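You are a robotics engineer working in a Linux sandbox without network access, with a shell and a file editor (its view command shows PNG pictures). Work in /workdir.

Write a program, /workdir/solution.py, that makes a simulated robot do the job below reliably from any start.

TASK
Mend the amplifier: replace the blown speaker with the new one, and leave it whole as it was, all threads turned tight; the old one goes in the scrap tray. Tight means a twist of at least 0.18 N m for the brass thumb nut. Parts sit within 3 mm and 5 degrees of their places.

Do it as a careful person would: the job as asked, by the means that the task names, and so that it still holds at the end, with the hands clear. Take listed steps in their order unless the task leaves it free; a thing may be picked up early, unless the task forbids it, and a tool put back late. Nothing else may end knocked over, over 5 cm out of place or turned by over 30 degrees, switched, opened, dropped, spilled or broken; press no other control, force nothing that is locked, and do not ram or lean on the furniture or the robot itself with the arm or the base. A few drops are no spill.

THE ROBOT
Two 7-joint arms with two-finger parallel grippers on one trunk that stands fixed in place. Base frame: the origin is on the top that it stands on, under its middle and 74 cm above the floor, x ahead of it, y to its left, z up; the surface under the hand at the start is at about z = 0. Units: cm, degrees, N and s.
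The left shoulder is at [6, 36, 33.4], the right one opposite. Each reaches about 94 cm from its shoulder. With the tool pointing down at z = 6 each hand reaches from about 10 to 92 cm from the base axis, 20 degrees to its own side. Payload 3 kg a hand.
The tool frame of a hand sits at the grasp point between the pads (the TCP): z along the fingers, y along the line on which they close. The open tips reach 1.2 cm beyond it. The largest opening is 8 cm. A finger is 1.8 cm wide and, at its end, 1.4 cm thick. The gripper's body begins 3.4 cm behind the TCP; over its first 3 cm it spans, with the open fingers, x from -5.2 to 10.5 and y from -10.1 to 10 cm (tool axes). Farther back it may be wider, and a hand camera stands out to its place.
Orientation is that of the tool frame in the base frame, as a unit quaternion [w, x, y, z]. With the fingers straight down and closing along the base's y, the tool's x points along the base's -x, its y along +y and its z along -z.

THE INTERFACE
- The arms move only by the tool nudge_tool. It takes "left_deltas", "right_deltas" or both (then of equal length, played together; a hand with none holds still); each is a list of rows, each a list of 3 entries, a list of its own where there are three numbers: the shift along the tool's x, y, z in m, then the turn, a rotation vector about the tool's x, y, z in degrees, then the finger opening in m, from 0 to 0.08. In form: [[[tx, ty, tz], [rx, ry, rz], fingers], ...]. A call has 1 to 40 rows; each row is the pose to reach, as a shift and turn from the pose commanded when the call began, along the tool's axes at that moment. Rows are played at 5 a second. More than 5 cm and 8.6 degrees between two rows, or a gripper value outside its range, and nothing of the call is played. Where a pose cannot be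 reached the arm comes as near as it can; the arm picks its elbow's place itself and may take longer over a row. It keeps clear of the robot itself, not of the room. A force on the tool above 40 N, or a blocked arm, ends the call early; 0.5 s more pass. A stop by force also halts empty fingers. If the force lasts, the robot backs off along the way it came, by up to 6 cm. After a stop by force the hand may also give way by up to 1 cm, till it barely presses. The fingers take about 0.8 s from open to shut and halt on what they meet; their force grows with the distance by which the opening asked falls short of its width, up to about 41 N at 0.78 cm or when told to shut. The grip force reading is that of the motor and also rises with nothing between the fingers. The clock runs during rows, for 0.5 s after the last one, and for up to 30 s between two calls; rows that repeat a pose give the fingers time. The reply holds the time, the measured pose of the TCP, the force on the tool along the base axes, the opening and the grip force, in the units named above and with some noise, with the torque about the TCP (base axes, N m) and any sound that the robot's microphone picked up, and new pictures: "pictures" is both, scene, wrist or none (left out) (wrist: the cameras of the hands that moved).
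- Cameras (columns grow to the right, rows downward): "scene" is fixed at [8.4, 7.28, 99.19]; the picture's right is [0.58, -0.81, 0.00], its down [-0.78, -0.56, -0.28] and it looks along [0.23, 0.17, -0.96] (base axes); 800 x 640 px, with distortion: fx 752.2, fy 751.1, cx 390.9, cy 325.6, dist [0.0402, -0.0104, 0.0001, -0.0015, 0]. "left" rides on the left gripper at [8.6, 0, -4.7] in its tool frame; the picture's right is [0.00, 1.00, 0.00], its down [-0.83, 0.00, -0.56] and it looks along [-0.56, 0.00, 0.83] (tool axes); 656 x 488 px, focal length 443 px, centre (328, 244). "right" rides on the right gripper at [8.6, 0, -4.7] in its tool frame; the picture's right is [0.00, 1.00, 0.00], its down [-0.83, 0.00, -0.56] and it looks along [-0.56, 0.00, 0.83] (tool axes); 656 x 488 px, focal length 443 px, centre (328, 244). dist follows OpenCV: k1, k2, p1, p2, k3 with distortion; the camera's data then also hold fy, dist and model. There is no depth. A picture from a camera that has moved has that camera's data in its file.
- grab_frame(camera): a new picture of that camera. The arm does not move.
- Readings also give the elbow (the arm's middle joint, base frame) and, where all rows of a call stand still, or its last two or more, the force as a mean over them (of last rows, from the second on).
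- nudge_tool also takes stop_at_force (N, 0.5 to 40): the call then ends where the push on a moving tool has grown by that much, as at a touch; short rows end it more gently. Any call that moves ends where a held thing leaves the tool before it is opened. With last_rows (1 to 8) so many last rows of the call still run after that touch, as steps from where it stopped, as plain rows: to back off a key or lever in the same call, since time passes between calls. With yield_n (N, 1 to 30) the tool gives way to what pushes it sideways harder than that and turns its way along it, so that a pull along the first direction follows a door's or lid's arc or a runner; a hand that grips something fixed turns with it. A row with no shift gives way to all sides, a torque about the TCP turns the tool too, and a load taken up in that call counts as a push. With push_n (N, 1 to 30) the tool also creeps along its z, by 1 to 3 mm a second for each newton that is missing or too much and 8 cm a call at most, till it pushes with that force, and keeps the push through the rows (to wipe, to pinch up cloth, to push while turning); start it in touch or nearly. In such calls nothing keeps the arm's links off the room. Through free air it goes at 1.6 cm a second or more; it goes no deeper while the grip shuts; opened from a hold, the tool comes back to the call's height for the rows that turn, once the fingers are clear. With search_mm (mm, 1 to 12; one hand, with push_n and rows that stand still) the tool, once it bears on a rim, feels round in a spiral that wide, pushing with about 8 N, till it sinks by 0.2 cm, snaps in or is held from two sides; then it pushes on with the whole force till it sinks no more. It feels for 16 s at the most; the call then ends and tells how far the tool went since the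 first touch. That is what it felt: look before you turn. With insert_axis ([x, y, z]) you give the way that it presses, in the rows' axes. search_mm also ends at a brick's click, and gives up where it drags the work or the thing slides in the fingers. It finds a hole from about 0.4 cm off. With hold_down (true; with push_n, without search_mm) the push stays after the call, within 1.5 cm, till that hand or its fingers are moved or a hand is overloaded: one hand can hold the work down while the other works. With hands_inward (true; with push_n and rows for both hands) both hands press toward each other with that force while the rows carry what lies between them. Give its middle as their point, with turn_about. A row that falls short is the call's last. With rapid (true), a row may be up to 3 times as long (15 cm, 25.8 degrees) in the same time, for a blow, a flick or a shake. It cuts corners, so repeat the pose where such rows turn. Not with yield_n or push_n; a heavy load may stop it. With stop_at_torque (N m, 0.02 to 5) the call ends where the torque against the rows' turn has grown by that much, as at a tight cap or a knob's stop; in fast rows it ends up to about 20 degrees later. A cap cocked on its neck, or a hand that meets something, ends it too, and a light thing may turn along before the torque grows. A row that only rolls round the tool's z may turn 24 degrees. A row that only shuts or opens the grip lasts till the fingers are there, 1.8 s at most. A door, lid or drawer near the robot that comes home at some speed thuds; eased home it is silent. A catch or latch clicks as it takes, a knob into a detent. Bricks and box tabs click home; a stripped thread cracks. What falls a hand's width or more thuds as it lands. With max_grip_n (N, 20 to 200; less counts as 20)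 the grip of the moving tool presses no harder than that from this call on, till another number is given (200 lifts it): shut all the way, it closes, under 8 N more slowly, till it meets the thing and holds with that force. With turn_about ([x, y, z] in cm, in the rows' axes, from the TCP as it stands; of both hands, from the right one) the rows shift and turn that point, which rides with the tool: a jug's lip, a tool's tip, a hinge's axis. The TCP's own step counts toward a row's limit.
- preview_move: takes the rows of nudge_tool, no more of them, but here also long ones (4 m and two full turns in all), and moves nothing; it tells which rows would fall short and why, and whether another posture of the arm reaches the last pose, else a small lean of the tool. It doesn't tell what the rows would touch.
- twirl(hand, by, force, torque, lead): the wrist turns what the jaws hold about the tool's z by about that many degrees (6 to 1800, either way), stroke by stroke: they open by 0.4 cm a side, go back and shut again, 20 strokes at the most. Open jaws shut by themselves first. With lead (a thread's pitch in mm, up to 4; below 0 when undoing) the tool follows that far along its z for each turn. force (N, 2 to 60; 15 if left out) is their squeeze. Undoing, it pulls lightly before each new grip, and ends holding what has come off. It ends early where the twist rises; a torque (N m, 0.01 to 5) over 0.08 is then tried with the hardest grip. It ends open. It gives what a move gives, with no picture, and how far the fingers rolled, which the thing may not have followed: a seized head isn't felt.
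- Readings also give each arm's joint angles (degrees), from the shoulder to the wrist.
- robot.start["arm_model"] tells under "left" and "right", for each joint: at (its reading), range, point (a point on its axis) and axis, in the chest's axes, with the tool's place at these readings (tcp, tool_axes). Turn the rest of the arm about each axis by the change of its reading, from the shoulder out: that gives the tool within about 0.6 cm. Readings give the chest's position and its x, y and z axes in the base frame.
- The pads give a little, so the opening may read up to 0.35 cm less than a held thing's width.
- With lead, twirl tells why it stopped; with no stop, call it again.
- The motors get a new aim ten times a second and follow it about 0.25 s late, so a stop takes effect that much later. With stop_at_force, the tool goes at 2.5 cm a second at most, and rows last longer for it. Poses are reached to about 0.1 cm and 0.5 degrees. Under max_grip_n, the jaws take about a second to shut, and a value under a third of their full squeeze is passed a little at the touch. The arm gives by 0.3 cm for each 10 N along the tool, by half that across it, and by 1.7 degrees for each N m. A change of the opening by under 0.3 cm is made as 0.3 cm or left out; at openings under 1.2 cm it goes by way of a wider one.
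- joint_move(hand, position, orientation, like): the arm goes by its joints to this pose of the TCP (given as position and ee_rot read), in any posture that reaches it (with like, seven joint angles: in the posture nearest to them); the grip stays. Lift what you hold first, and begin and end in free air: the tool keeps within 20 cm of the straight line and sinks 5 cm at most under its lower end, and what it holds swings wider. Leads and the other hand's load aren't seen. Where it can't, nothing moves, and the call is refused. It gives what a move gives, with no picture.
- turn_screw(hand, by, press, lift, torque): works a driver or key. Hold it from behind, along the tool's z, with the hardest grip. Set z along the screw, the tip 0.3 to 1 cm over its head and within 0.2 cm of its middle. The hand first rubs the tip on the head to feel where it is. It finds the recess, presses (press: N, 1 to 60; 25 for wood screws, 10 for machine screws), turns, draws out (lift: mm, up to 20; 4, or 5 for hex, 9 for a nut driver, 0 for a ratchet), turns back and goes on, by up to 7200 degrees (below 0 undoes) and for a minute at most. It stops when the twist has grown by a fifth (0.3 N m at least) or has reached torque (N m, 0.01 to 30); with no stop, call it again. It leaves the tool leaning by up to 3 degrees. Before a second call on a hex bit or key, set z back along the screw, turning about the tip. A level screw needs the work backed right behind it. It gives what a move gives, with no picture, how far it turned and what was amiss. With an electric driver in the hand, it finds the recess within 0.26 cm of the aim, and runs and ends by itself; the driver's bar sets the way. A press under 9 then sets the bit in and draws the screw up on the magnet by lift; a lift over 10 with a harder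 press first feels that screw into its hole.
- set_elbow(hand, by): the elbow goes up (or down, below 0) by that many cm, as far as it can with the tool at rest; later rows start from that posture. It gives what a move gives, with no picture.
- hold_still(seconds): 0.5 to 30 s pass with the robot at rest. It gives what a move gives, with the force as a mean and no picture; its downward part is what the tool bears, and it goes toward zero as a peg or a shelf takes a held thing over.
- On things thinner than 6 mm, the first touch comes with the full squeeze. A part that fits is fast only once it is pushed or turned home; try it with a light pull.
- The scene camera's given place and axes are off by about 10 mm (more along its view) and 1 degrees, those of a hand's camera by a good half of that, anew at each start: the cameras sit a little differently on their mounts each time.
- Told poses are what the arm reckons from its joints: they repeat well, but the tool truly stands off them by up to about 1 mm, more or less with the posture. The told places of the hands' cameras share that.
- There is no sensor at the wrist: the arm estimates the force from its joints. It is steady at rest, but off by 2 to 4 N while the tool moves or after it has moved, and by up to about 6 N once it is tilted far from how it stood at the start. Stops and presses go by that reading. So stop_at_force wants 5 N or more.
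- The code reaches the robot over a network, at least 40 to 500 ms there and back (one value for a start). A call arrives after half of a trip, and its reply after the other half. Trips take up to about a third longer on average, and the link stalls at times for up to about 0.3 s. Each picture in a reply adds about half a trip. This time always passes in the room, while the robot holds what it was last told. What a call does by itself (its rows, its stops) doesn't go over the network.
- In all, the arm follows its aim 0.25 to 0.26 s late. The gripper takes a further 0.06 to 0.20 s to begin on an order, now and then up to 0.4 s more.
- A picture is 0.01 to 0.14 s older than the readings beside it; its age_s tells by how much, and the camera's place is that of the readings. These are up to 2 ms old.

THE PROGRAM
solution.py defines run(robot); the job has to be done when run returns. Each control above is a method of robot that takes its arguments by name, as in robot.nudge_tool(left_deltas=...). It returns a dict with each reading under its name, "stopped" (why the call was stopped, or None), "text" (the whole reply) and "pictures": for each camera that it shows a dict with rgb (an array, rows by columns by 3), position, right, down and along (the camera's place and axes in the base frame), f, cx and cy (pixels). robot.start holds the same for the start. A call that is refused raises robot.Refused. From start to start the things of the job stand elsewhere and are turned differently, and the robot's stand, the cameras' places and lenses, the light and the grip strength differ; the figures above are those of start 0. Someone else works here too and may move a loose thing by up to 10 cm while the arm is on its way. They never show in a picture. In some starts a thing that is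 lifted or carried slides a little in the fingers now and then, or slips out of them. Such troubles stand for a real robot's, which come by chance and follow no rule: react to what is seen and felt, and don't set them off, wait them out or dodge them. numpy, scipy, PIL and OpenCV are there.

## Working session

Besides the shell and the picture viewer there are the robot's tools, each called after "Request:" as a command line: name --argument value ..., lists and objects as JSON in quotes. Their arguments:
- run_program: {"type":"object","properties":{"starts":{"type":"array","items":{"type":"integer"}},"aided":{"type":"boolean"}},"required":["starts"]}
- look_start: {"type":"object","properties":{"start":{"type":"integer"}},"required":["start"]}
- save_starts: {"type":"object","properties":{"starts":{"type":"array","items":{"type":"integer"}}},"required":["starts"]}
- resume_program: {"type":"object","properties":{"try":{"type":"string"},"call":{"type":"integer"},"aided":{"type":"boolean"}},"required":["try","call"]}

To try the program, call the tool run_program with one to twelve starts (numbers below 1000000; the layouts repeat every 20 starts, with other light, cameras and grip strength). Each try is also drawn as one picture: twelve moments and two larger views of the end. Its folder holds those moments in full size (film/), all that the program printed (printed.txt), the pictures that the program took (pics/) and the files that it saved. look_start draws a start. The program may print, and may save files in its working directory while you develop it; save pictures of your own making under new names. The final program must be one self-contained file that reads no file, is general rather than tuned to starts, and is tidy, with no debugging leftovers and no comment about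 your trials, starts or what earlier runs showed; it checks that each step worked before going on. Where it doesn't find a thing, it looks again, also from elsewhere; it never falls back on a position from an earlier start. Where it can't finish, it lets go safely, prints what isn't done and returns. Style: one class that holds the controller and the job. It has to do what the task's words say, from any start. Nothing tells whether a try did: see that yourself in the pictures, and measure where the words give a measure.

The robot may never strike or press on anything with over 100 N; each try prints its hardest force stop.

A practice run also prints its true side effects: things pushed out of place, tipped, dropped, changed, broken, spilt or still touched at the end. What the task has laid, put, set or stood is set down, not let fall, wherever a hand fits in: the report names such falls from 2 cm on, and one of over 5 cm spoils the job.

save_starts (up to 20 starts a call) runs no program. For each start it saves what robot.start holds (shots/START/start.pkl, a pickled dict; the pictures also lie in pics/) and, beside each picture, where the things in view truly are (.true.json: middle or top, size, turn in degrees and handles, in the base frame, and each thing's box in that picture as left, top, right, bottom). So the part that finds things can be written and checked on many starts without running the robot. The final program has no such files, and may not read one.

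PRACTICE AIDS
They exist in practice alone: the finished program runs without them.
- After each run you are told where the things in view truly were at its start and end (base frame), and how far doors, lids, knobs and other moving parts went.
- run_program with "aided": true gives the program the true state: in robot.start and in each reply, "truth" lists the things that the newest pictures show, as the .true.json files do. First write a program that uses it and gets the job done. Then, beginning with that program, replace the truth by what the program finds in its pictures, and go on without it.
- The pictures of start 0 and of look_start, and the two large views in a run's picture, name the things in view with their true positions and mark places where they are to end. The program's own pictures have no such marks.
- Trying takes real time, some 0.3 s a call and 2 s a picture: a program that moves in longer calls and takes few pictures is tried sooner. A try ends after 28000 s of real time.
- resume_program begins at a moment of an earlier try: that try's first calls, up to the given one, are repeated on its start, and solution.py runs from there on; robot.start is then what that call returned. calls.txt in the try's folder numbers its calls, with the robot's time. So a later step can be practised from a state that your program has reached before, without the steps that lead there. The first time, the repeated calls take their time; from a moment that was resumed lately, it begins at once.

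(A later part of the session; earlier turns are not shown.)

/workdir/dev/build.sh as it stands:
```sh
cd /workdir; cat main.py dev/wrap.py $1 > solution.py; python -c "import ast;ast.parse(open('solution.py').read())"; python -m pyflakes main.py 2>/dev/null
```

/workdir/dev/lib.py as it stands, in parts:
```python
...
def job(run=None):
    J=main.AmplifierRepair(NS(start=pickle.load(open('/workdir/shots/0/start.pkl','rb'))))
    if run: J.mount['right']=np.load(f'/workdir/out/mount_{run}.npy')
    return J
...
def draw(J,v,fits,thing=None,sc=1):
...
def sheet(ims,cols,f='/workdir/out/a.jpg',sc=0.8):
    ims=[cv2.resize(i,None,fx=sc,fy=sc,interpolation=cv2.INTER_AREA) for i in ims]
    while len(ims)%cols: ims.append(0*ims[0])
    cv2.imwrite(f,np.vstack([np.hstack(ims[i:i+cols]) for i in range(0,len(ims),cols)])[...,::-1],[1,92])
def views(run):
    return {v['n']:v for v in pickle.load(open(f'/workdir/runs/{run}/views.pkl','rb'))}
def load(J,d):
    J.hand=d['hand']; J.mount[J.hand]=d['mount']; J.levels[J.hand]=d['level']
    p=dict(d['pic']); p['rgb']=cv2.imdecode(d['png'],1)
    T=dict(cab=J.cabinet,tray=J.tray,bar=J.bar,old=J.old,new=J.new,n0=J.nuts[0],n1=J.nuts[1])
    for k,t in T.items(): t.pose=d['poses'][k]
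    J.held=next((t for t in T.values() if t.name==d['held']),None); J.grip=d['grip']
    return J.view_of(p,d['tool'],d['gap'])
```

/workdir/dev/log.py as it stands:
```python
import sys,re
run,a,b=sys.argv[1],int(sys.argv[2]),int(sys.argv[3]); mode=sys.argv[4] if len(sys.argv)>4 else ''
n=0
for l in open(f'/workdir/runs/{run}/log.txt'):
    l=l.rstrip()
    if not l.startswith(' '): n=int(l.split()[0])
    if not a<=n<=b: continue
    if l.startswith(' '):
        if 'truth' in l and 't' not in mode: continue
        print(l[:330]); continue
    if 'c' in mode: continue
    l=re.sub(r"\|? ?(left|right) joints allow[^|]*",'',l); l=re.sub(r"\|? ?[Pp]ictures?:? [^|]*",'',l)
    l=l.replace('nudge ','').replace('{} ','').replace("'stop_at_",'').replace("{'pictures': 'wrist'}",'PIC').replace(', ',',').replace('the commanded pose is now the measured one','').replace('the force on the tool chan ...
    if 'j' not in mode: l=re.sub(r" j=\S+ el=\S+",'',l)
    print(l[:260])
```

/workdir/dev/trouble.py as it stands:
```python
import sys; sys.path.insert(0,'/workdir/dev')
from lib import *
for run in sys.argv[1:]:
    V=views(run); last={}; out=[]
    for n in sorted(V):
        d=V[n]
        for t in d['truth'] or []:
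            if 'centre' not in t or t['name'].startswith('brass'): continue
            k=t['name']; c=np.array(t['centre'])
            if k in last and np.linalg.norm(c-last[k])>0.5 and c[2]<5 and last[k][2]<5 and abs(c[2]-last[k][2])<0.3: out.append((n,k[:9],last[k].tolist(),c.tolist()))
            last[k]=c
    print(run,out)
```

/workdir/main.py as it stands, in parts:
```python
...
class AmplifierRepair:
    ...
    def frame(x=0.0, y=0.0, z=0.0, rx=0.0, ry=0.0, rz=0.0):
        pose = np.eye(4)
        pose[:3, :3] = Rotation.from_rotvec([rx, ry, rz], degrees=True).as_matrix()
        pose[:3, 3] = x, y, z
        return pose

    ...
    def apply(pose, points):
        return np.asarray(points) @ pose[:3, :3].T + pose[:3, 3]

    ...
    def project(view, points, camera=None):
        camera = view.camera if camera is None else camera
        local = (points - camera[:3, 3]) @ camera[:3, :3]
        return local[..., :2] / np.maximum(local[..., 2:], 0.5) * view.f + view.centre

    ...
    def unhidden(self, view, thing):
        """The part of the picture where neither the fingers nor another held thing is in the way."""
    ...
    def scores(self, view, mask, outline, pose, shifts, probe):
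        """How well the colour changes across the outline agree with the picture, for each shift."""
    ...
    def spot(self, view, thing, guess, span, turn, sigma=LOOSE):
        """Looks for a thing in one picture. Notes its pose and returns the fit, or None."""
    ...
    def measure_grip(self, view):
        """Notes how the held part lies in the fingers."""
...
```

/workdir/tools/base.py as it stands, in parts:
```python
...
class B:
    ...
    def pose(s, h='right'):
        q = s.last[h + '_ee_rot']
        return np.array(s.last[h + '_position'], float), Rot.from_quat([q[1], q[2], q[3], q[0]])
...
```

```bash
cd /workdir && sed -i "s/if 'centre' not in t or t\['name'\].startswith('brass'): continue/if 'centre' not in t or t['name'][:5] not in ('new s','blown','clamp','scrap','pract'): continue/; s/print(run,out)/print(run,out[:6])/" dev/trouble.py && python dev/trouble.py 016_start2{1,2,3,4,5,6} 015_start{1,2,14,18} | cut -c1-200
cat > /tmp/a.py <<'E'
import sys; sys.path.insert(0,'/workdir/dev')
from lib import *
J=job()
for run in ['016_start2%d'%i for i in range(1,7)]+['015_start%d'%i for i in (1,2,14,18)]:
    V=views(run); o=[]
    for n in sorted(V):
        if V[n]['held']=='clamp bar':
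            v=load(J,V[n]); g0=J.grip[:3,3].copy(); J.measure_grip(v)
            t=[t for t in V[n]['truth'] if t['name']=='clamp bar'][0]
            tr=J.apply(np.linalg.inv(v.tool),np.array(t['centre'])-(0,0,.45))
            o.append('prior %s seen %s true %s'%(g0[[0,2]],J.grip[[0,2],3],tr[[0,2]]))
    print(run[4:],' | '.join(o))
E
python /tmp/a.py
```

```text
016_start21 []
016_start22 []
016_start23 []
016_start24 []
016_start25 [(192, 'new speak', [28.2, 42.5, 3.4], [34.9, 40.8, 3.4])]
016_start26 []
015_start1 []
015_start2 []
015_start14 []
015_start18 [(188, 'new speak', [25.6, 40.8, 3.4], [34.1, 41.1, 3.4])]
start21 prior [-0.01  1.42] seen [0.2  1.44] true [0.15 1.43] | prior [-0.04  1.4 ] seen [0.08 1.43] true [-0.03  1.38]
start22 prior [-0.01  1.42] seen [0.13 1.42] true [0.11 1.39] | prior [-0.03  1.41] seen [0.01 1.44] true [-0.03  1.45]
start23 prior [0.03 1.36] seen [0.14 1.34] true [0.11 1.28] | prior [0.05 1.45] seen [0.11 1.44] true [0.05 1.31]
start24 prior [-0.01  1.44] seen [0.19 1.42] true [0.11 1.41] | prior [0.02 1.43] seen [-0.01  1.37] true [-0.11  1.39]
start25 prior [0.07 1.42] seen [0.23 1.43] true [0.17 1.35] | prior [0.02 1.44] seen [0.02 1.4 ] true [-0.    1.48]
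start26 prior [0.01 1.37] seen [0.16 1.49] true [0.03 1.43] | prior [-0.06  1.4 ] seen [-0.06  1.45] true [-0.03  1.44]
start1 prior [0.   1.49] seen [0.19 1.58] true [0.15 1.55] | prior [-0.07  1.48] seen [0.02 1.58] true [0.05 1.52]
start2 prior [-0.04  1.45] seen [0.15 1.48] true [-0.03  1.41] | prior [0.02 1.42] seen [-0.05  1.54] true [-0.11  1.48]
start14 prior [0.01 1.39] seen [0.12 1.39] true [0.07 1.38] | prior [0.08 1.42] seen [0.19 1.38] true [0.07 1.41]
start18 prior [0.01 1.38] seen [0.23 1.56] true [0.13 1.55] | prior [-0.    1.47] seen [0.01 1.53] true [-0.03  1.51]
```

```bash
cd /workdir && sh dev/build.sh && cat > dev/sum.sh <<'E'
for r in "$@"; do f=runs/$r/log.txt; echo $r tw $(grep "# twist" $f | awk '{printf "%.2f ", $3}') "| nut" $(grep -c "grip thumb nut" $f) "bar" $(grep -c "grip clamp" $f) "old" $(grep -c "grip blown" $f) "new" $(grep -c "grip new" $f) "reach" $(grep -c "out of reach" $f) "spotF" $(grep -c "# spot.* False" $f) "cabF" $(grep -c "# cab False" $f) $(grep "misfit new" $f | head -1 | cut -c24-); done
E
```

```text
(no output)
```

Request:
run_program --starts '[27,28,29,30,31,32,33,34,35,36,37,39]' --aided true

```text
start 27: the program ran to its end; ended at 768 s after 411 calls; force stops 0; side effects: none; picture: runs/017_start27/film.png
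truly, at the start (base frame, cm): new speaker middle [36.3, 45.4, 3.4], turned 180.0 degrees; clamp bar middle [30.0, 19.0, 7.6], turned -90.0 degrees; brass thumb nut middle [30.0, 25.8, 8.6], turned -90.0 degrees; brass thumb nut middle [30.0, 12.2, 8.6], turned -90.0 degrees; blown speaker middle [30.4, 19.0, 4.6], turned -90.0 degrees; scrap tray top [37.0, -3.2, 1.3], turned -90.0 degrees; speaker change leaflet middle [60.5, 20.7, 13.3], turned -93.0 degrees; scrap tray middle [37.0, -3.2, 2.0], turned -90.0 degrees; practice amplifier cabinet middle [32.7, 19.0, 4.9], turned -90.0 degrees; amplifier work board middle [32.0, 19.0, 0.5], turned -90.0 degrees; blue pedal lead middle [31.4, 65.3, 0.4]; drum pad set power switch middle [80.6, -22.0, 9.0], turned to -0.0 degrees (shut 0.0, open 36.0); blue patch plug middle [20.5, 63.2, 0.7], turned -90.0 degrees; snare pad middle [95.0, 12.0, 8.5], slid to -0.0 (shut 0.0, open 0.3); red pedal lead middle [31.4, 73.7, 0.4]
truly, at the end (base frame, cm): new speaker middle [30.5, 18.7, 4.6], turned -90.0 degrees; clamp bar middle [30.0, 18.8, 7.6], turned -90.0 degrees; brass thumb nut middle [30.0, 25.6, 8.6], turned -15.0 degrees; brass thumb nut middle [30.0, 12.0, 8.6], turned 69.0 degrees; blown speaker middle [37.7, -3.2, 3.8], turned -90.0 degrees; scrap tray top [37.0, -3.2, 1.3], turned -90.0 degrees; yellow pedal lead middle [31.4, -27.3, 0.4]; blue pedal lead middle [31.4, 65.3, 0.4]; green pedal lead middle [31.4, -35.7, 0.4]; red pedal lead middle [31.4, 73.7, 0.4]; blue patch plug middle [20.5, 63.2, 0.7], turned -90.0 degrees; yellow patch plug middle [20.5, -25.2, 0.7], turned -90.0 degrees; scrap tray middle [37.0, -3.2, 2.0], turned -90.0 degrees; blue patch plug middle [20.5, 67.4, 0.7], turned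 -90.0 degrees; yellow patch plug middle [20.5, -29.4, 0.7], turned -90.0 degrees; red patch plug middle [20.5, 71.6, 0.7], turned -90.0 degrees
truly, parts that move: drum pad set power switch turns from 0 (shut) to 36 (open) degrees: -0 at the start, -0 to -0 on the way, -0 at the end; snare pad slides from 0 (shut) to 3 (open) mm: -0 at the start, -0 to -0 on the way, -0 at the end
at call 250 fit_nut: The fingers missed the thumb nut.
The amplifier is mended.
cpu 31

start 28: the program ran to its end; ended at 886 s after 396 calls; force stops 0; side effects: none; picture: runs/017_start28/film.png
truly, at the start (base frame, cm): new speaker middle [41.8, 40.9, 3.4], turned -175.0 degrees; clamp bar middle [30.0, 19.0, 7.6], turned -90.0 degrees; brass thumb nut middle [30.0, 25.8, 8.6], turned -90.0 degrees; brass thumb nut middle [30.0, 12.2, 8.6], turned -90.0 degrees; blown speaker middle [30.4, 19.0, 4.6], turned -90.0 degrees; scrap tray top [37.0, -3.2, 1.3], turned -90.0 degrees; speaker change leaflet middle [60.2, 20.4, 13.3], turned -90.0 degrees; blue pedal lead middle [31.4, 65.3, 0.4]; practice amplifier cabinet middle [32.7, 19.0, 4.9], turned -90.0 degrees; blue patch plug middle [20.5, 63.2, 0.7], turned -90.0 degrees; scrap tray middle [37.0, -3.2, 2.0], turned -90.0 degrees; blue patch plug middle [20.5, 67.4, 0.7], turned -90.0 degrees; drum pad set volume knob middle [81.1, -7.0, 8.4], turned to 0.0 degrees (shut 0.0, open 270.0); amplifier work board middle [32.0, 19.0, 0.5], turned -90.0 degrees; red pedal lead middle [31.4, 73.7, 0.4]
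truly, at the end (base frame, cm): new speaker middle [30.0, 19.0, 4.6], turned -91.0 degrees; clamp bar middle [29.5, 19.0, 7.6], turned -91.0 degrees; brass thumb nut middle [29.6, 25.7, 8.6], turned 33.0 degrees; brass thumb nut middle [29.5, 12.1, 8.6], turned 162.0 degrees; blown speaker middle [37.6, -3.2, 3.8], turned -91.0 degrees; scrap tray top [37.0, -3.2, 1.3], turned -90.0 degrees; yellow pedal lead middle [31.4, -27.3, 0.4]; blue pedal lead middle [31.4, 65.3, 0.4]; green pedal lead middle [31.4, -35.7, 0.4]; red pedal lead middle [31.4, 73.7, 0.4]; yellow patch plug middle [20.5, -25.2, 0.7], turned -90.0 degrees; scrap tray middle [37.0, -3.2, 2.0], turned -90.0 degrees; blue patch plug middle [20.5, 63.2, 0.7], turned -90.0 degrees; yellow patch plug middle [20.5, -29.4, 0.7], turned -90.0 degrees; blue patch plug middle [20.5, 67.4, 0.7], turned -90.0 degrees; red patch plug middle [20.5, 71.6, 0.7], turned -90.0 degrees
truly, parts that move: drum pad set volume knob turns from 0 (shut) to 270 (open) degrees: 0 at the start, 0 to 0 on the way, 0 at the end
The amplifier is mended.
cpu 30

start 29: the program ran to its end; ended at 842 s after 412 calls; force stops 0; side effects: none; picture: runs/017_start29/film.png
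truly, at the start (base frame, cm): new speaker middle [41.6, 47.3, 3.4], turned -98.0 degrees; clamp bar middle [30.0, 19.0, 7.6], turned -90.0 degrees; brass thumb nut middle [30.0, 25.8, 8.6], turned -90.0 degrees; brass thumb nut middle [30.0, 12.2, 8.6], turned -90.0 degrees; blown speaker middle [30.4, 19.0, 4.6], turned -90.0 degrees; scrap tray top [37.0, -3.2, 1.3], turned -90.0 degrees; speaker change leaflet middle [59.8, 20.3, 13.3], turned -89.0 degrees; scrap tray middle [37.0, -3.2, 2.0], turned -90.0 degrees; drum pad set volume knob middle [81.1, -7.0, 8.4], turned to 0.0 degrees (shut 0.0, open 270.0); blue pedal lead middle [31.4, 65.3, 0.4]; practice amplifier cabinet middle [32.7, 19.0, 4.9], turned -90.0 degrees; blue patch plug middle [20.5, 63.2, 0.7], turned -90.0 degrees; red pedal lead middle [31.4, 73.7, 0.4]; blue patch plug middle [20.5, 67.4, 0.7], turned -90.0 degrees; amplifier work board middle [32.0, 19.0, 0.5], turned -90.0 degrees; red patch plug middle [20.5, 71.6, 0.7], turned -90.0 degrees
truly, at the end (base frame, cm): new speaker middle [30.3, 18.7, 4.6], turned -90.0 degrees; clamp bar middle [30.0, 18.8, 7.6], turned -90.0 degrees; brass thumb nut middle [30.0, 25.6, 8.6], turned 48.0 degrees; brass thumb nut middle [29.9, 12.0, 8.6], turned 175.0 degrees; blown speaker middle [37.5, -3.2, 3.8], turned -90.0 degrees; scrap tray top [37.0, -3.2, 1.3], turned -90.0 degrees; yellow pedal lead middle [31.4, -27.3, 0.4]; red pedal lead middle [31.4, 73.7, 0.4]; green pedal lead middle [31.4, -35.7, 0.4]; yellow patch plug middle [20.5, -25.2, 0.7], turned -90.0 degrees; scrap tray middle [37.0, -3.2, 2.0], turned -90.0 degrees
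truly, parts that move: drum pad set volume knob turns from 0 (shut) to 270 (open) degrees: 0 at the start, 0 to 0 on the way, 0 at the end
The amplifier is mended.
cpu 30

start 30: the program ran to its end; ended at 858 s after 415 calls; force stops 2, the hardest at 40 N; side effects: none; picture: runs/017_start30/film.png
truly, at the start (base frame, cm): new speaker middle [35.3, 45.3, 3.4], turned -116.0 degrees; clamp bar middle [30.0, 19.0, 7.6], turned -90.0 degrees; brass thumb nut middle [30.0, 25.8, 8.6], turned -90.0 degrees; brass thumb nut middle [30.0, 12.2, 8.6], turned -90.0 degrees; blown speaker middle [30.4, 19.0, 4.6], turned -90.0 degrees; scrap tray top [37.0, -3.2, 1.3], turned -90.0 degrees; speaker change leaflet middle [61.0, 21.7, 13.3], turned -90.0 degrees; scrap tray middle [37.0, -3.2, 2.0], turned -90.0 degrees; blue pedal lead middle [31.4, 65.3, 0.4]; drum pad set volume knob middle [81.1, -7.0, 8.4], turned to 0.0 degrees (shut 0.0, open 270.0); red pedal lead middle [31.4, 73.7, 0.4]; blue patch plug middle [20.5, 63.2, 0.7], turned -90.0 degrees; practice amplifier cabinet middle [32.7, 19.0, 4.9], turned -90.0 degrees; blue patch plug middle [20.5, 67.4, 0.7], turned -90.0 degrees; amplifier work board middle [32.0, 19.0, 0.5], turned -90.0 degrees; drum pad set power switch middle [80.6, -22.0, 9.0], turned to -0.0 degrees (shut 0.0, open 36.0)
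truly, at the end (base frame, cm): new speaker middle [30.5, 18.8, 4.6], turned -90.0 degrees; clamp bar middle [30.0, 18.7, 7.6], turned -90.0 degrees; brass thumb nut middle [30.0, 25.6, 8.6], turned 62.0 degrees; brass thumb nut middle [30.0, 12.0, 8.6], turned 165.0 degrees; blown speaker middle [37.6, -3.3, 3.8], turned -90.0 degrees; scrap tray top [37.0, -3.2, 1.3], turned -90.0 degrees; yellow pedal lead middle [31.4, -27.3, 0.4]; blue pedal lead middle [31.4, 65.3, 0.4]; green pedal lead middle [31.4, -35.7, 0.4]; red pedal lead middle [31.4, 73.7, 0.4]; yellow patch plug middle [20.5, -25.2, 0.7], turned -90.0 degrees; scrap tray middle [37.0, -3.2, 2.0], turned -90.0 degrees; blue patch plug middle [20.5, 63.2, 0.7], turned -90.0 degrees; yellow patch plug middle [20.5, -29.4, 0.7], turned -90.0 degrees; blue patch plug middle [20.5, 67.4, 0.7], turned -90.0 degrees; green patch plug middle [20.5, -33.6, 0.7], turned -90.0 degrees
truly, parts that move: drum pad set volume knob turns from 0 (shut) to 270 (open) degrees: 0 at the start, 0 to 0 on the way, 0 at the end; drum pad set power switch turns from 0 (shut) to 36 (open) degrees: -0 at the start, -0 to -0 on the way, -0 at the end
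The amplifier is mended.
cpu 31

start 31: the program ran to its end; ended at 733 s after 387 calls; force stops 0; side effects: none; picture: runs/017_start31/film.png
truly, at the start (base frame, cm): new speaker middle [30.0, 42.1, 3.4], turned 152.0 degrees; clamp bar middle [30.0, 19.0, 7.6], turned -90.0 degrees; brass thumb nut middle [30.0, 25.8, 8.6], turned -90.0 degrees; brass thumb nut middle [30.0, 12.2, 8.6], turned -90.0 degrees; blown speaker middle [30.4, 19.0, 4.6], turned -90.0 degrees; scrap tray top [37.0, -3.2, 1.3], turned -90.0 degrees; speaker change leaflet middle [60.0, 18.3, 13.3], turned -94.0 degrees; drum pad set volume knob middle [81.1, -7.0, 8.4], turned to 0.0 degrees (shut 0.0, open 270.0); blue pedal lead middle [31.4, 65.3, 0.4]; scrap tray middle [37.0, -3.2, 2.0], turned -90.0 degrees; practice amplifier cabinet middle [32.6, 19.0, 4.9], turned -90.0 degrees; blue patch plug middle [20.5, 63.2, 0.7], turned -90.0 degrees; red pedal lead middle [31.4, 73.7, 0.4]
truly, at the end (base frame, cm): new speaker middle [30.4, 18.8, 4.6], turned -90.0 degrees; clamp bar middle [29.9, 18.7, 7.6], turned -90.0 degrees; brass thumb nut middle [29.9, 25.5, 8.6], turned 41.0 degrees; brass thumb nut middle [30.0, 11.9, 8.6], turned 61.0 degrees; blown speaker middle [37.6, -3.2, 3.8], turned -89.0 degrees; scrap tray top [37.0, -3.2, 1.3], turned -90.0 degrees; yellow pedal lead middle [31.4, -27.3, 0.4]; blue pedal lead middle [31.4, 65.3, 0.4]; green pedal lead middle [31.4, -35.7, 0.4]; red pedal lead middle [31.4, 73.7, 0.4]; yellow patch plug middle [20.5, -25.2, 0.7], turned -90.0 degrees; scrap tray middle [37.0, -3.2, 2.0], turned -90.0 degrees; yellow patch plug middle [20.5, -29.4, 0.7], turned -90.0 degrees; green patch plug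 middle [20.5, -33.6, 0.7], turned -90.0 degrees; red patch plug middle [20.5, 71.6, 0.7], turned -90.0 degrees; green patch plug middle [20.5, -37.8, 0.7], turned -90.0 degrees
truly, parts that move: drum pad set volume knob turns from 0 (shut) to 270 (open) degrees: 0 at the start, 0 to 0 on the way, 0 at the end
The amplifier is mended.
cpu 32

start 32: the program ran to its end; ended at 840 s after 438 calls; force stops 3, the hardest at 40 N; side effects: none; picture: runs/017_start32/film.png
truly, at the start (base frame, cm): new speaker middle [30.4, 45.4, 3.4], turned 156.0 degrees; clamp bar middle [30.0, 19.0, 7.6], turned -90.0 degrees; brass thumb nut middle [30.0, 25.8, 8.6], turned -90.0 degrees; brass thumb nut middle [30.0, 12.2, 8.6], turned -90.0 degrees; blown speaker middle [30.4, 19.0, 4.6], turned -90.0 degrees; scrap tray top [37.0, -3.2, 1.3], turned -90.0 degrees; speaker change leaflet middle [59.7, 16.6, 13.3], turned -91.0 degrees; scrap tray middle [37.0, -3.2, 2.0], turned -90.0 degrees; practice amplifier cabinet middle [32.7, 19.0, 4.9], turned -90.0 degrees; blue pedal lead middle [31.4, 65.3, 0.4]; amplifier work board middle [32.0, 19.0, 0.5], turned -90.0 degrees; drum pad set power switch middle [80.6, -22.0, 9.0], turned to -0.0 degrees (shut 0.0, open 36.0); blue patch plug middle [20.5, 63.2, 0.7], turned -90.0 degrees; drum pad set middle [93.0, -3.0, 4.8], turned -90.0 degrees
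truly, at the end (base frame, cm): new speaker middle [30.3, 18.7, 4.6], turned -90.0 degrees; clamp bar middle [29.9, 18.9, 7.6], turned -90.0 degrees; blown speaker middle [37.6, -3.2, 3.8], turned -90.0 degrees; scrap tray top [37.0, -3.2, 1.3], turned -90.0 degrees; yellow pedal lead middle [31.4, -27.3, 0.4]; blue pedal lead middle [31.4, 65.3, 0.4]; green pedal lead middle [31.4, -35.7, 0.4]; yellow patch plug middle [20.5, -25.2, 0.7], turned -90.0 degrees; blue patch plug middle [20.5, 63.2, 0.7], turned -90.0 degrees; scrap tray middle [37.0, -3.2, 2.0], turned -90.0 degrees; yellow patch plug middle [20.5, -29.4, 0.7], turned -90.0 degrees
truly, parts that move: drum pad set power switch turns from 0 (shut) to 36 (open) degrees: -0 at the start, -0 to -0 on the way, -0 at the end
at call 211 fit_new: The new speaker slipped out of the fingers.
The amplifier is mended.
cpu 36

start 33: the program ran to its end; ended at 819 s after 420 calls; force stops 0; side effects: none; picture: runs/017_start33/film.png
truly, at the start (base frame, cm): new speaker middle [25.7, 40.1, 3.4], turned 144.0 degrees; clamp bar middle [30.0, 19.0, 7.6], turned -90.0 degrees; brass thumb nut middle [30.0, 25.8, 8.6], turned -90.0 degrees; brass thumb nut middle [30.0, 12.2, 8.6], turned -90.0 degrees; blown speaker middle [30.4, 19.0, 4.6], turned -90.0 degrees; scrap tray top [37.0, -3.2, 1.3], turned -90.0 degrees; speaker change leaflet middle [60.2, 22.0, 13.3], turned -91.0 degrees; blue pedal lead middle [31.4, 65.3, 0.4]; scrap tray middle [37.0, -3.2, 2.0], turned -90.0 degrees; practice amplifier cabinet middle [32.6, 19.0, 4.9], turned -90.0 degrees; red pedal lead middle [31.4, 73.7, 0.4]; amplifier work board middle [32.0, 19.0, 0.5], turned -90.0 degrees;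 drum pad set volume knob middle [81.1, -7.0, 8.4], turned to 0.0 degrees (shut 0.0, open 270.0)
truly, at the end (base frame, cm): new speaker middle [30.4, 19.0, 4.6], turned -90.0 degrees; clamp bar middle [29.9, 19.0, 7.6], turned -91.0 degrees; brass thumb nut middle [29.9, 25.7, 8.6], turned 38.0 degrees; brass thumb nut middle [29.9, 12.1, 8.6], turned 70.0 degrees; blown speaker middle [37.7, -3.3, 3.8], turned -90.0 degrees; scrap tray top [37.0, -3.2, 1.3], turned -90.0 degrees; blue pedal lead middle [31.4, 65.3, 0.4]; yellow pedal lead middle [31.4, -27.3, 0.4]; green pedal lead middle [31.4, -35.7, 0.4]; blue patch plug middle [20.5, 63.2, 0.7], turned -90.0 degrees; yellow patch plug middle [20.5, -25.2, 0.7], turned -90.0 degrees; scrap tray middle [37.0, -3.2, 2.0], turned -90.0 degrees; yellow patch plug middle [20.5, -29.4, 0.7], turned -90.0 degrees; green patch plug middle [20.5, -33.6, 0.7], turned -90.0 degrees
truly, parts that move: drum pad set volume knob turns from 0 (shut) to 270 (open) degrees: 0 at the start, 0 to 0 on the way, 0 at the end
at call 200 fit_new: The new speaker slipped out of the fingers.
at call 279 fit_nut: The thumb nut slipped out of the fingers.
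The amplifier is mended.
cpu 34

start 34: the program ran to its end; ended at 1069 s after 513 calls; force stops 2, the hardest at 40 N; side effects: none; picture: runs/017_start34/film.png
truly, at the start (base frame, cm): new speaker middle [39.9, 45.9, 3.4], turned 48.0 degrees; clamp bar middle [30.0, 19.0, 7.6], turned -90.0 degrees; brass thumb nut middle [30.0, 25.8, 8.6], turned -90.0 degrees; brass thumb nut middle [30.0, 12.2, 8.6], turned -90.0 degrees; blown speaker middle [30.4, 19.0, 4.6], turned -90.0 degrees; scrap tray top [37.0, -3.2, 1.3], turned -90.0 degrees; speaker change leaflet middle [59.3, 20.0, 13.3], turned -89.0 degrees; scrap tray middle [37.0, -3.2, 2.0], turned -90.0 degrees; practice amplifier cabinet middle [32.7, 19.0, 4.9], turned -90.0 degrees; amplifier work board middle [32.0, 19.0, 0.5], turned -90.0 degrees; blue pedal lead middle [31.4, 65.3, 0.4]; blue patch plug middle [20.5, 63.2, 0.7], turned -90.0 degrees; red pedal lead middle [31.4, 73.7, 0.4]; blue patch plug middle [20.5, 67.4, 0.7], turned -90.0 degrees; drum pad set power switch middle [80.6, -22.0, 9.0], turned to -0.0 degrees (shut 0.0, open 36.0); red patch plug middle [20.5, 71.6, 0.7], turned -90.0 degrees
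truly, at the end (base frame, cm): new speaker middle [30.4, 18.4, 4.6], turned -90.0 degrees; clamp bar middle [30.0, 18.5, 7.6], turned -90.0 degrees; brass thumb nut middle [30.0, 25.3, 8.6], turned 38.0 degrees; brass thumb nut middle [30.1, 11.7, 8.6], turned 38.0 degrees; blown speaker middle [37.8, -3.4, 3.8], turned -90.0 degrees; scrap tray top [37.1, -3.2, 1.3], turned -90.0 degrees; yellow pedal lead middle [31.4, -27.3, 0.4]; blue pedal lead middle [31.4, 65.3, 0.4]; green pedal lead middle [31.4, -35.7, 0.4]; red pedal lead middle [31.4, 73.7, 0.4]; yellow patch plug middle [20.5, -25.2, 0.7], turned -90.0 degrees; scrap tray middle [37.1, -3.2, 2.0], turned -90.0 degrees; yellow patch plug middle [20.5, -29.4, 0.7], turned -90.0 degrees
truly, parts that move: drum pad set power switch turns from 0 (shut) to 36 (open) degrees: -0 at the start, -0 to -0 on the way, -0 at the end
The arm keeps its posture.
The amplifier is mended.
cpu 36

start 35: the program ran to its end; ended at 105 s after 36 calls; force stops 0; side effects: none; picture: runs/017_start35/film.png
truly, at the start (base frame, cm): new speaker middle [26.8, 43.9, 3.4], turned 66.0 degrees; clamp bar middle [30.0, 19.0, 7.6], turned -90.0 degrees; brass thumb nut middle [30.0, 25.8, 8.6], turned -90.0 degrees; brass thumb nut middle [30.0, 12.2, 8.6], turned -90.0 degrees; blown speaker middle [30.4, 19.0, 4.6], turned -90.0 degrees; scrap tray top [37.0, -3.2, 1.3], turned -90.0 degrees; speaker change leaflet middle [59.1, 18.7, 13.3], turned -91.0 degrees; scrap tray middle [37.0, -3.2, 2.0], turned -90.0 degrees; practice amplifier cabinet middle [32.7, 19.0, 4.9], turned -90.0 degrees; amplifier work board middle [32.0, 19.0, 0.5], turned -90.0 degrees; blue pedal lead middle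 [31.4, 65.3, 0.4]; red pedal lead middle [31.4, 73.7, 0.4]; drum pad set power switch middle [80.6, -22.0, 9.0], turned to -0.0 degrees (shut 0.0, open 36.0); blue patch plug middle [20.5, 67.4, 0.7], turned -90.0 degrees
truly, at the end (base frame, cm): new speaker middle [26.8, 43.9, 3.4], turned 66.0 degrees; clamp bar middle [30.0, 19.0, 7.6], turned -90.0 degrees; brass thumb nut middle [30.0, 25.8, 8.6], turned -90.0 degrees; brass thumb nut middle [30.0, 12.2, 8.6], turned -90.0 degrees; blown speaker middle [30.4, 19.0, 4.6], turned -90.0 degrees; scrap tray top [37.0, -3.2, 1.3], turned -90.0 degrees; blue pedal lead middle [31.4, 65.3, 0.4]; yellow pedal lead middle [31.4, -27.3, 0.4]; red pedal lead middle [31.4, 73.7, 0.4]; green pedal lead middle [31.4, -35.7, 0.4]; scrap tray middle [37.0, -3.2, 2.0], turned -90.0 degrees; red patch plug middle [20.5, 71.6, 0.7], turned -90.0 degrees; red patch plug middle [20.5, 75.8, 0.7], turned -90.0 degrees
truly, parts that move: drum pad set power switch turns from 0 (shut) to 36 (open) degrees: -0 at the start, -0 to -0 on the way, -0 at the end
at call 33 survey: Stopped: the new speaker was not found. Not done: find the amplifier; find room for the parts; take off the first nut; take off the second nut; take off the clamp bar; put the blown speaker in the tray; fit the new speaker; fit the clamp bar; fit the second nut; fit the first nut; tighten the first nut; tighten the second nut; check the first nut; look over the work.
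cpu 38

start 36: the program ran to its end; ended at 804 s after 384 calls; force stops 0; side effects: none; picture: runs/017_start36/film.png
truly, at the start (base frame, cm): new speaker middle [41.8, 41.7, 3.4], turned 178.0 degrees; clamp bar middle [30.0, 19.0, 7.6], turned -90.0 degrees; brass thumb nut middle [30.0, 25.8, 8.6], turned -90.0 degrees; brass thumb nut middle [30.0, 12.2, 8.6], turned -90.0 degrees; blown speaker middle [30.4, 19.0, 4.6], turned -90.0 degrees; scrap tray top [37.0, -3.2, 1.3], turned -90.0 degrees; speaker change leaflet middle [59.7, 27.4, 13.3], turned -87.0 degrees; blue pedal lead middle [31.4, 65.3, 0.4]; blue patch plug middle [20.5, 63.2, 0.7], turned -90.0 degrees; blue patch plug middle [20.5, 67.4, 0.7], turned -90.0 degrees; red pedal lead middle [31.4, 73.7, 0.4]; practice amplifier cabinet middle [32.7, 19.0, 4.9], turned -90.0 degrees; scrap tray middle [37.0, -3.2, 2.0], turned -90.0 degrees; red patch plug middle [20.5, 71.6, 0.7], turned -90.0 degrees; drum pad set volume knob middle [81.1, -7.0, 8.4], turned to 0.0 degrees (shut 0.0, open 270.0); red patch plug middle [20.5, 75.8, 0.7], turned -90.0 degrees
truly, at the end (base frame, cm): new speaker middle [30.5, 18.7, 4.6], turned -90.0 degrees; clamp bar middle [30.1, 18.8, 7.6], turned -90.0 degrees; brass thumb nut middle [29.9, 25.6, 8.6], turned 40.0 degrees; brass thumb nut middle [30.1, 12.0, 8.6], turned -172.0 degrees; blown speaker middle [37.6, -3.3, 3.8], turned -90.0 degrees; scrap tray top [37.0, -3.2, 1.3], turned -90.0 degrees; yellow pedal lead middle [31.4, -27.3, 0.4]; blue pedal lead middle [31.4, 65.3, 0.4]; green pedal lead middle [31.4, -35.7, 0.4]; red pedal lead middle [31.4, 73.7, 0.4]; blue patch plug middle [20.5, 63.2, 0.7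], turned -90.0 degrees; scrap tray middle [37.0, -3.2, 2.0], turned -90.0 degrees; blue patch plug middle [20.5, 67.4, 0.7], turned -90.0 degrees; red patch plug middle [20.5, 71.6, 0.7], turned -90.0 degrees; red patch plug middle [20.5, 75.8, 0.7], turned -90.0 degrees
truly, parts that move: drum pad set volume knob turns from 0 (shut) to 270 (open) degrees: 0 at the start, 0 to 0 on the way, 0 at the end
at call 272 fit_nut: The thumb nut slipped out of the fingers.
The amplifier is mended.
cpu 35

start 37: the program ran to its end; ended at 722 s after 364 calls; force stops 0; side effects: none; picture: runs/017_start37/film.png
truly, at the start (base frame, cm): new speaker middle [38.1, 45.4, 3.4], turned 152.0 degrees; clamp bar middle [30.0, 19.0, 7.6], turned -90.0 degrees; brass thumb nut middle [30.0, 25.8, 8.6], turned -90.0 degrees; brass thumb nut middle [30.0, 12.2, 8.6], turned -90.0 degrees; blown speaker middle [30.4, 19.0, 4.6], turned -90.0 degrees; scrap tray top [37.0, -3.2, 1.3], turned -90.0 degrees; speaker change leaflet middle [60.0, 18.1, 13.3], turned -92.0 degrees; scrap tray middle [37.0, -3.2, 2.0], turned -90.0 degrees; snare pad middle [95.0, 12.0, 8.5], slid to -0.0 (shut 0.0, open 0.3); drum pad set middle [93.0, -3.0, 4.8], turned -90.0 degrees; practice amplifier cabinet middle [32.7, 19.0, 4.9], turned -90.0 degrees; amplifier work board middle [32.0, 19.0, 0.5], turned -90.0 degrees; tom pad middle [98.5, -4.5, 8.5], slid to -0.0 (shut 0.0, open 0.3)
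truly, at the end (base frame, cm): new speaker middle [30.3, 18.9, 4.6], turned -90.0 degrees; clamp bar middle [29.9, 18.9, 7.6], turned -90.0 degrees; brass thumb nut middle [29.9, 25.7, 8.6], turned -11.0 degrees; brass thumb nut middle [29.9, 12.1, 8.6], turned -174.0 degrees; blown speaker middle [37.7, -3.2, 3.8], turned -90.0 degrees; scrap tray top [37.0, -3.2, 1.3], turned -90.0 degrees; yellow pedal lead middle [31.4, -27.3, 0.4]; blue pedal lead middle [31.4, 65.3, 0.4]; green pedal lead middle [31.4, -35.7, 0.4]; blue patch plug middle [20.5, 63.2, 0.7], turned -90.0 degrees; yellow patch plug middle [20.5, -25.2, 0.7], turned -90.0 degrees; scrap tray middle [37.0, -3.2, 2.0], turned -90.0 degrees; yellow patch plug middle [20.5, -29.4, 0.7], turned -90.0 degrees
truly, parts that move: snare pad slides from 0 (shut) to 3 (open) mm: -0 at the start, -0 to -0 on the way, -0 at the end; tom pad slides from 0 (shut) to 3 (open) mm: -0 at the start, -0 to -0 on the way, -0 at the end
The amplifier is mended.
cpu 36

start 39: the program ran to its end; ended at 404 s after 228 calls; force stops 1, the hardest at 40 N; side effects: none; picture: runs/017_start39/film.png
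truly, at the start (base frame, cm): new speaker middle [39.2, 46.4, 3.4], turned 0.0 degrees; clamp bar middle [30.0, 19.0, 7.6], turned -90.0 degrees; brass thumb nut middle [30.0, 25.8, 8.6], turned -90.0 degrees; brass thumb nut middle [30.0, 12.2, 8.6], turned -90.0 degrees; blown speaker middle [30.4, 19.0, 4.6], turned -90.0 degrees; scrap tray top [37.0, -3.2, 1.3], turned -90.0 degrees; speaker change leaflet middle [59.1, 19.2, 13.3], turned -89.0 degrees; scrap tray middle [37.0, -3.2, 2.0], turned -90.0 degrees; practice amplifier cabinet middle [32.6, 19.0, 4.9], turned -90.0 degrees; blue pedal lead middle [31.4, 65.3, 0.4]; amplifier work board middle [32.0, 19.0, 0.5], turned -90.0 degrees; red pedal lead middle [31.4, 73.7, 0.4]; blue patch plug middle [20.5, 67.4, 0.7], turned -90.0 degrees; red patch plug middle [20.5, 71.6, 0.7], turned -90.0 degrees; drum pad set volume knob middle [81.1, -7.0, 8.4], turned to 0.0 degrees (shut 0.0, open 270.0); red patch plug middle [20.5, 75.8, 0.7], turned -90.0 degrees
truly, at the end (base frame, cm): new speaker middle [39.2, 46.4, 3.4], turned 0.0 degrees; clamp bar middle [31.7, 38.4, 1.4], turned -15.0 degrees; brass thumb nut middle [19.8, 0.1, 1.5], turned -173.0 degrees; brass thumb nut middle [22.9, -4.8, 1.5], turned 21.0 degrees; blown speaker middle [30.4, 19.1, 4.6], turned -90.0 degrees; scrap tray top [37.0, -3.2, 1.3], turned -90.0 degrees; blue pedal lead middle [31.4, 65.3, 0.4]; green pedal lead middle [31.4, -35.7, 0.4]; red pedal lead middle [31.4, 73.7, 0.4]; yellow pedal lead middle [31.4, -27.3, 0.4]; blue patch plug middle [20.5, 63.2, 0.7], turned -90.0 degrees; green patch plug middle [20.5, -37.8, 0.7], turned -90.0 degrees; blue patch plug middle [20.5, 67.4, 0.7], turned -90.0 degrees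; green patch plug middle [20.5, -33.6, 0.7], turned -90.0 degrees; red patch plug middle [20.5, 71.6, 0.7], turned -90.0 degrees; yellow patch plug middle [20.5, -29.4, 0.7], turned -90.0 degrees
truly, parts that move: drum pad set volume knob turns from 0 (shut) to 270 (open) degrees: 0 at the start, 0 to 0 on the way, 0 at the end
at call 78 take_off_nut: The thumb nut slipped out of the fingers.
at call 87 take_off_nut: The thumb nut slipped out of the fingers.
at call 97 take_off_nut: The thumb nut slipped out of the fingers.
at call 107 take_off_nut: The thumb nut slipped out of the fingers.
at call 192 take_off_bar: Something is in the way of the clamp bar.
at call 199 take_off_bar: Something is in the way of the clamp bar.
at call 206 take_off_bar: Something is in the way of the clamp bar.
at call 212 take_off_bar: Something is in the way of the clamp bar.
at call 219 take_off_bar: Something is in the way of the clamp bar.
Stopped: a step failed again and again. Not done: take off the clamp bar; put the blown speaker in the tray; fit the new speaker; fit the clamp bar; fit the second nut; fit the first nut; tighten the first nut; tighten the second nut; check the first nut; look over the work.
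cpu 28
```

```bash
cd /workdir; sh dev/sum.sh $(cd runs; ls -d 017*) | cut -c5-; python dev/log.py 017_start35 20 36 c | grep -v mount | cut -c1-170; cat > /tmp/a.py <<'E'
import sys; sys.path.insert(0,'/workdir/dev')
from lib import *
J=job(); V=views('017_start35'); ims=[]
for n in sorted(V)[8:12]:
    v=load(J,V[n]); ims.append(draw(J,v,[(J.new,J.new.pose)] if J.new.pose is not None else []))
sheet(ims,2,sc=1)
E
python /tmp/a.py
```

```text
   # spot scrap tray True [36.99 -3.29  1.17][ 0.3 -0.2  0. ] ['1.00/61']
   # spot new speaker False [27.23 43.72  0.68][  0.3   0.2 -23.8] ['0.84/129']
   # spot new speaker False [27.2  43.71  0.78][  0.1   0.2 -24. ] ['0.85/124']
   # spot new speaker False [27.2  43.77  0.69][  0.2   0.2 -23.9] ['0.86/125']
   # spot new speaker False [27.23 43.71  0.84][  0.2   0.3 -23.9] ['0.94/132']
   # spot new speaker False [27.16 43.81  0.7 ][  0.2   0.2 -23.6] ['0.83/127']
   # spot new speaker False [27.22 43.68  0.83][  0.1   0.3 -23.9] ['0.95/129']
   # spot new speaker False [27.19 43.67  0.85][  0.1   0.3 -23.9] ['0.87/123']
   # TROUBLE RuntimeError('the new speaker was not found')sh: dev/sum.sh: No such file or directory
```

View /workdir/out/a.jpg

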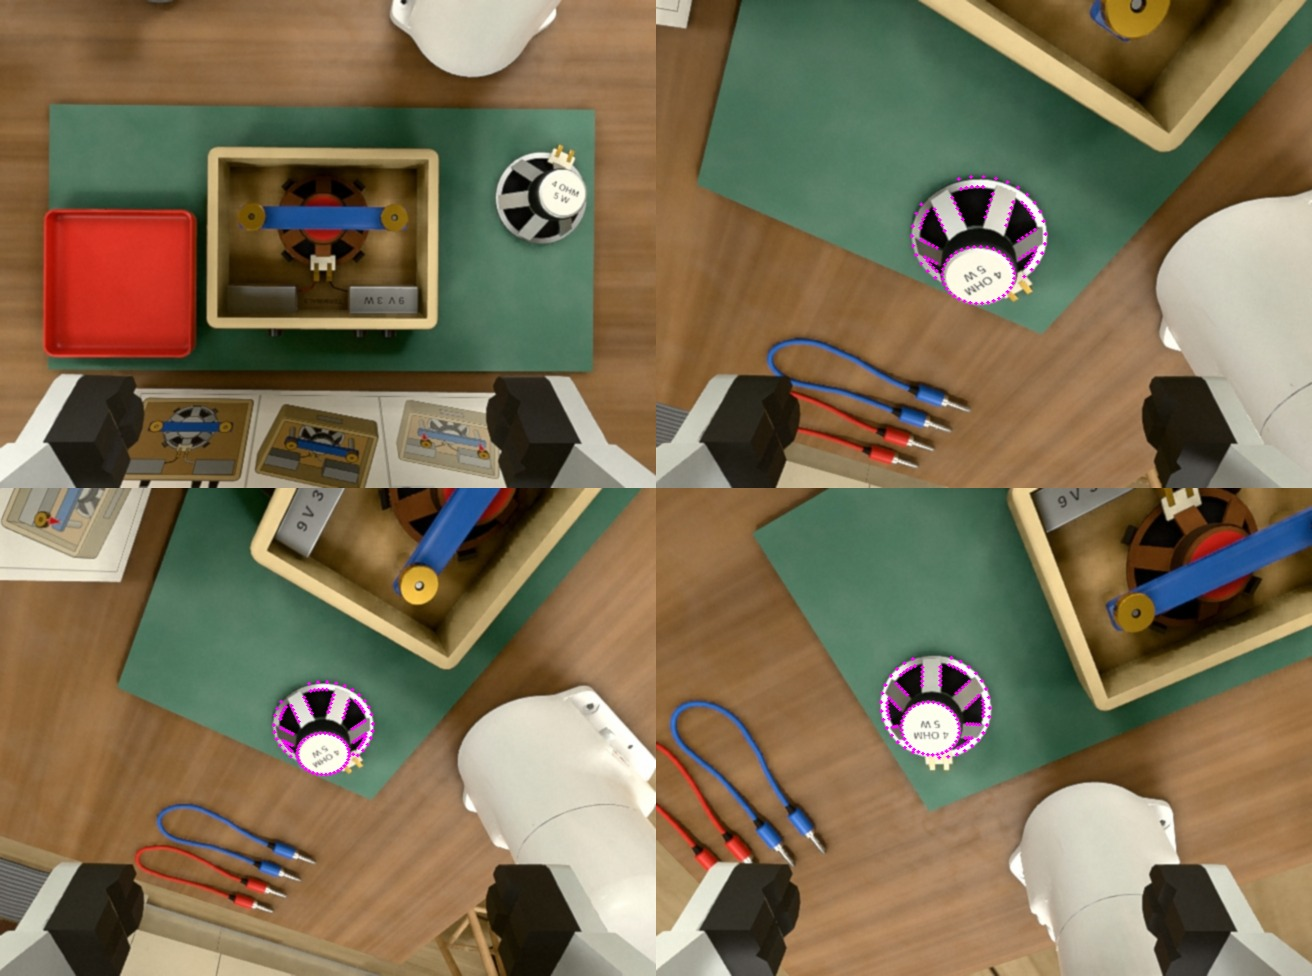

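```bash
cd /workdir && cat > dev/sum.sh <<'E'
for r in "$@"; do f=runs/$r/log.txt; echo $r tw $(grep "# twist" $f | awk '{printf "%.2f ", $3}') "| nut" $(grep -c "grip thumb nut" $f) "bar" $(grep -c "grip clamp" $f) "old" $(grep -c "grip blown" $f) "new" $(grep -c "grip new" $f) "reach" $(grep -c "out of reach" $f) "spotF" $(grep -c "# spot.* False" $f) "cabF" $(grep -c "# cab False" $f) $(grep "misfit new" $f | head -1 | cut -c24-); done
E
sh dev/sum.sh $(cd runs; ls -d 017*) | cut -c5-; cat > /tmp/a.py <<'E'
import sys,glob; sys.path.insert(0,'/workdir/dev')
from lib import *
J=job()
for run in sorted(glob.glob('/workdir/runs/01[567]*')):
    run=run.split('/')[-1]; V=views(run); o=[]
    for n in sorted(V):
        d=V[n]; t=[t for t in d['truth'] or [] if t['name']=='new speaker']
        if d['hand']!='left' or d['held'] or not t or t[0]['centre'][2]>3.6 or d['tool'][2,3]<18: continue
        v=load(J,d); a=t[0]['yaw']+90; c=t[0]['centre']; P=J.frame(c[0],c[1],J.level,rz=a)@J.frame(-.44)
        u=J.project(v,P[:3,3])
        if abs(u-(328,244)).max()>120: continue
        if not J.spot(v,J.new,P,1,5): o.append('nf'); continue
        m=J.unhidden(v,J.new); k=np.array([J.scores(v,m,J.terminal,J.new.pose@J.frame(rz=60*i),np.zeros((1,3)),0.2)[0] for i in range(6)])
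        o.append('%.2f/%.2f'%(k[0],k[1:].max()))
    print(run[4:],*o,end=' ; ')
E
python /tmp/a.py
```

```text
start27 tw 0.20 0.48 0.51 0.48 | nut 4 bar 2 old 2 new 2 reach 0 spotF 1 cabF 0 [0.11 0.01 0.27 0.1 ]
start28 tw 0.45 0.00 0.00 0.46 0.40 | nut 4 bar 2 old 2 new 1 reach 0 spotF 0 cabF 0 [0.06 0.01 0.48 0.37]
start29 tw 0.40 0.00 0.21 0.38 0.38 | nut 4 bar 2 old 2 new 1 reach 0 spotF 0 cabF 0 [0.12 0.02 0.04 0.11]
start30 tw 0.00 0.00 0.19 0.32 0.29 0.41 | nut 4 bar 2 old 2 new 2 reach 0 spotF 0 cabF 0 [0.09 0.02 0.3 0.08]
start31 tw 0.35 0.44 0.39 | nut 4 bar 2 old 2 new 2 reach 0 spotF 0 cabF 0 [0.02 0.03 0.3 0.16]
start32 tw 0.44 0.00 0.00 0.27 0.50 | nut 4 bar 2 old 2 new 3 reach 1 spotF 0 cabF 0 [0.07 0.03 0. 0.3 ]
start33 tw 0.00 0.00 0.38 0.39 0.41 | nut 4 bar 2 old 2 new 1 reach 0 spotF 0 cabF 0 [0.02 0.02 0.24 0.17]
start34 tw 0.00 0.00 0.00 0.20 0.36 0.00 0.00 0.35 0.16 0.49 | nut 4 bar 2 old 2 new 2 reach 0 spotF 0 cabF 3 [0.09 0.06 0.44 0.1 ]
start35 tw | nut 0 bar 0 old 0 new 0 reach 2 spotF 7 cabF 0
start36 tw 0.43 0.43 0.35 | nut 4 bar 2 old 2 new 2 reach 1 spotF 1 cabF 1 [0.12 0.03 0.04 0.36]
start37 tw 0.40 0.35 0.55 | nut 4 bar 2 old 2 new 1 reach 0 spotF 1 cabF 0 [0.08 0.04 0.07 0.26]
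start39 tw | nut 2 bar 6 old 0 new 0 reach 27 spotF 2 cabF 0
start1 0.99/-0.31 ; start14 0.68/-0.26 0.83/-0.40 ; start18 0.82/-0.30 0.97/-0.34 ; start2 0.95/-0.31 ; start21 0.97/-0.20 ; start22 0.95/-0.32 ; start23 0.98/-0.33 ; start24 0.95/-0.34 ; start25 0.91/-0.27 0.97/-0.26 ; start26 0.94/-0.35 ; start27 0.94/-0.32 ; start28 0.90/-0.17 ; start29 0.99/-0.31 ; start30 0.97/-0.35 ; start31 0.94/-0.18 ; start32 0.91/-0.42 0.88/-0.35 ; start33 0.94/-0.24 0.98/0.01 ; start34 0.67/-0.11 ; start35 ; start36 0.76/-0.13 0.83/-0.32 ; start37 0.37/-0.35 0.93/-0.40 ; start39 0.93/-0.33 ; 
```

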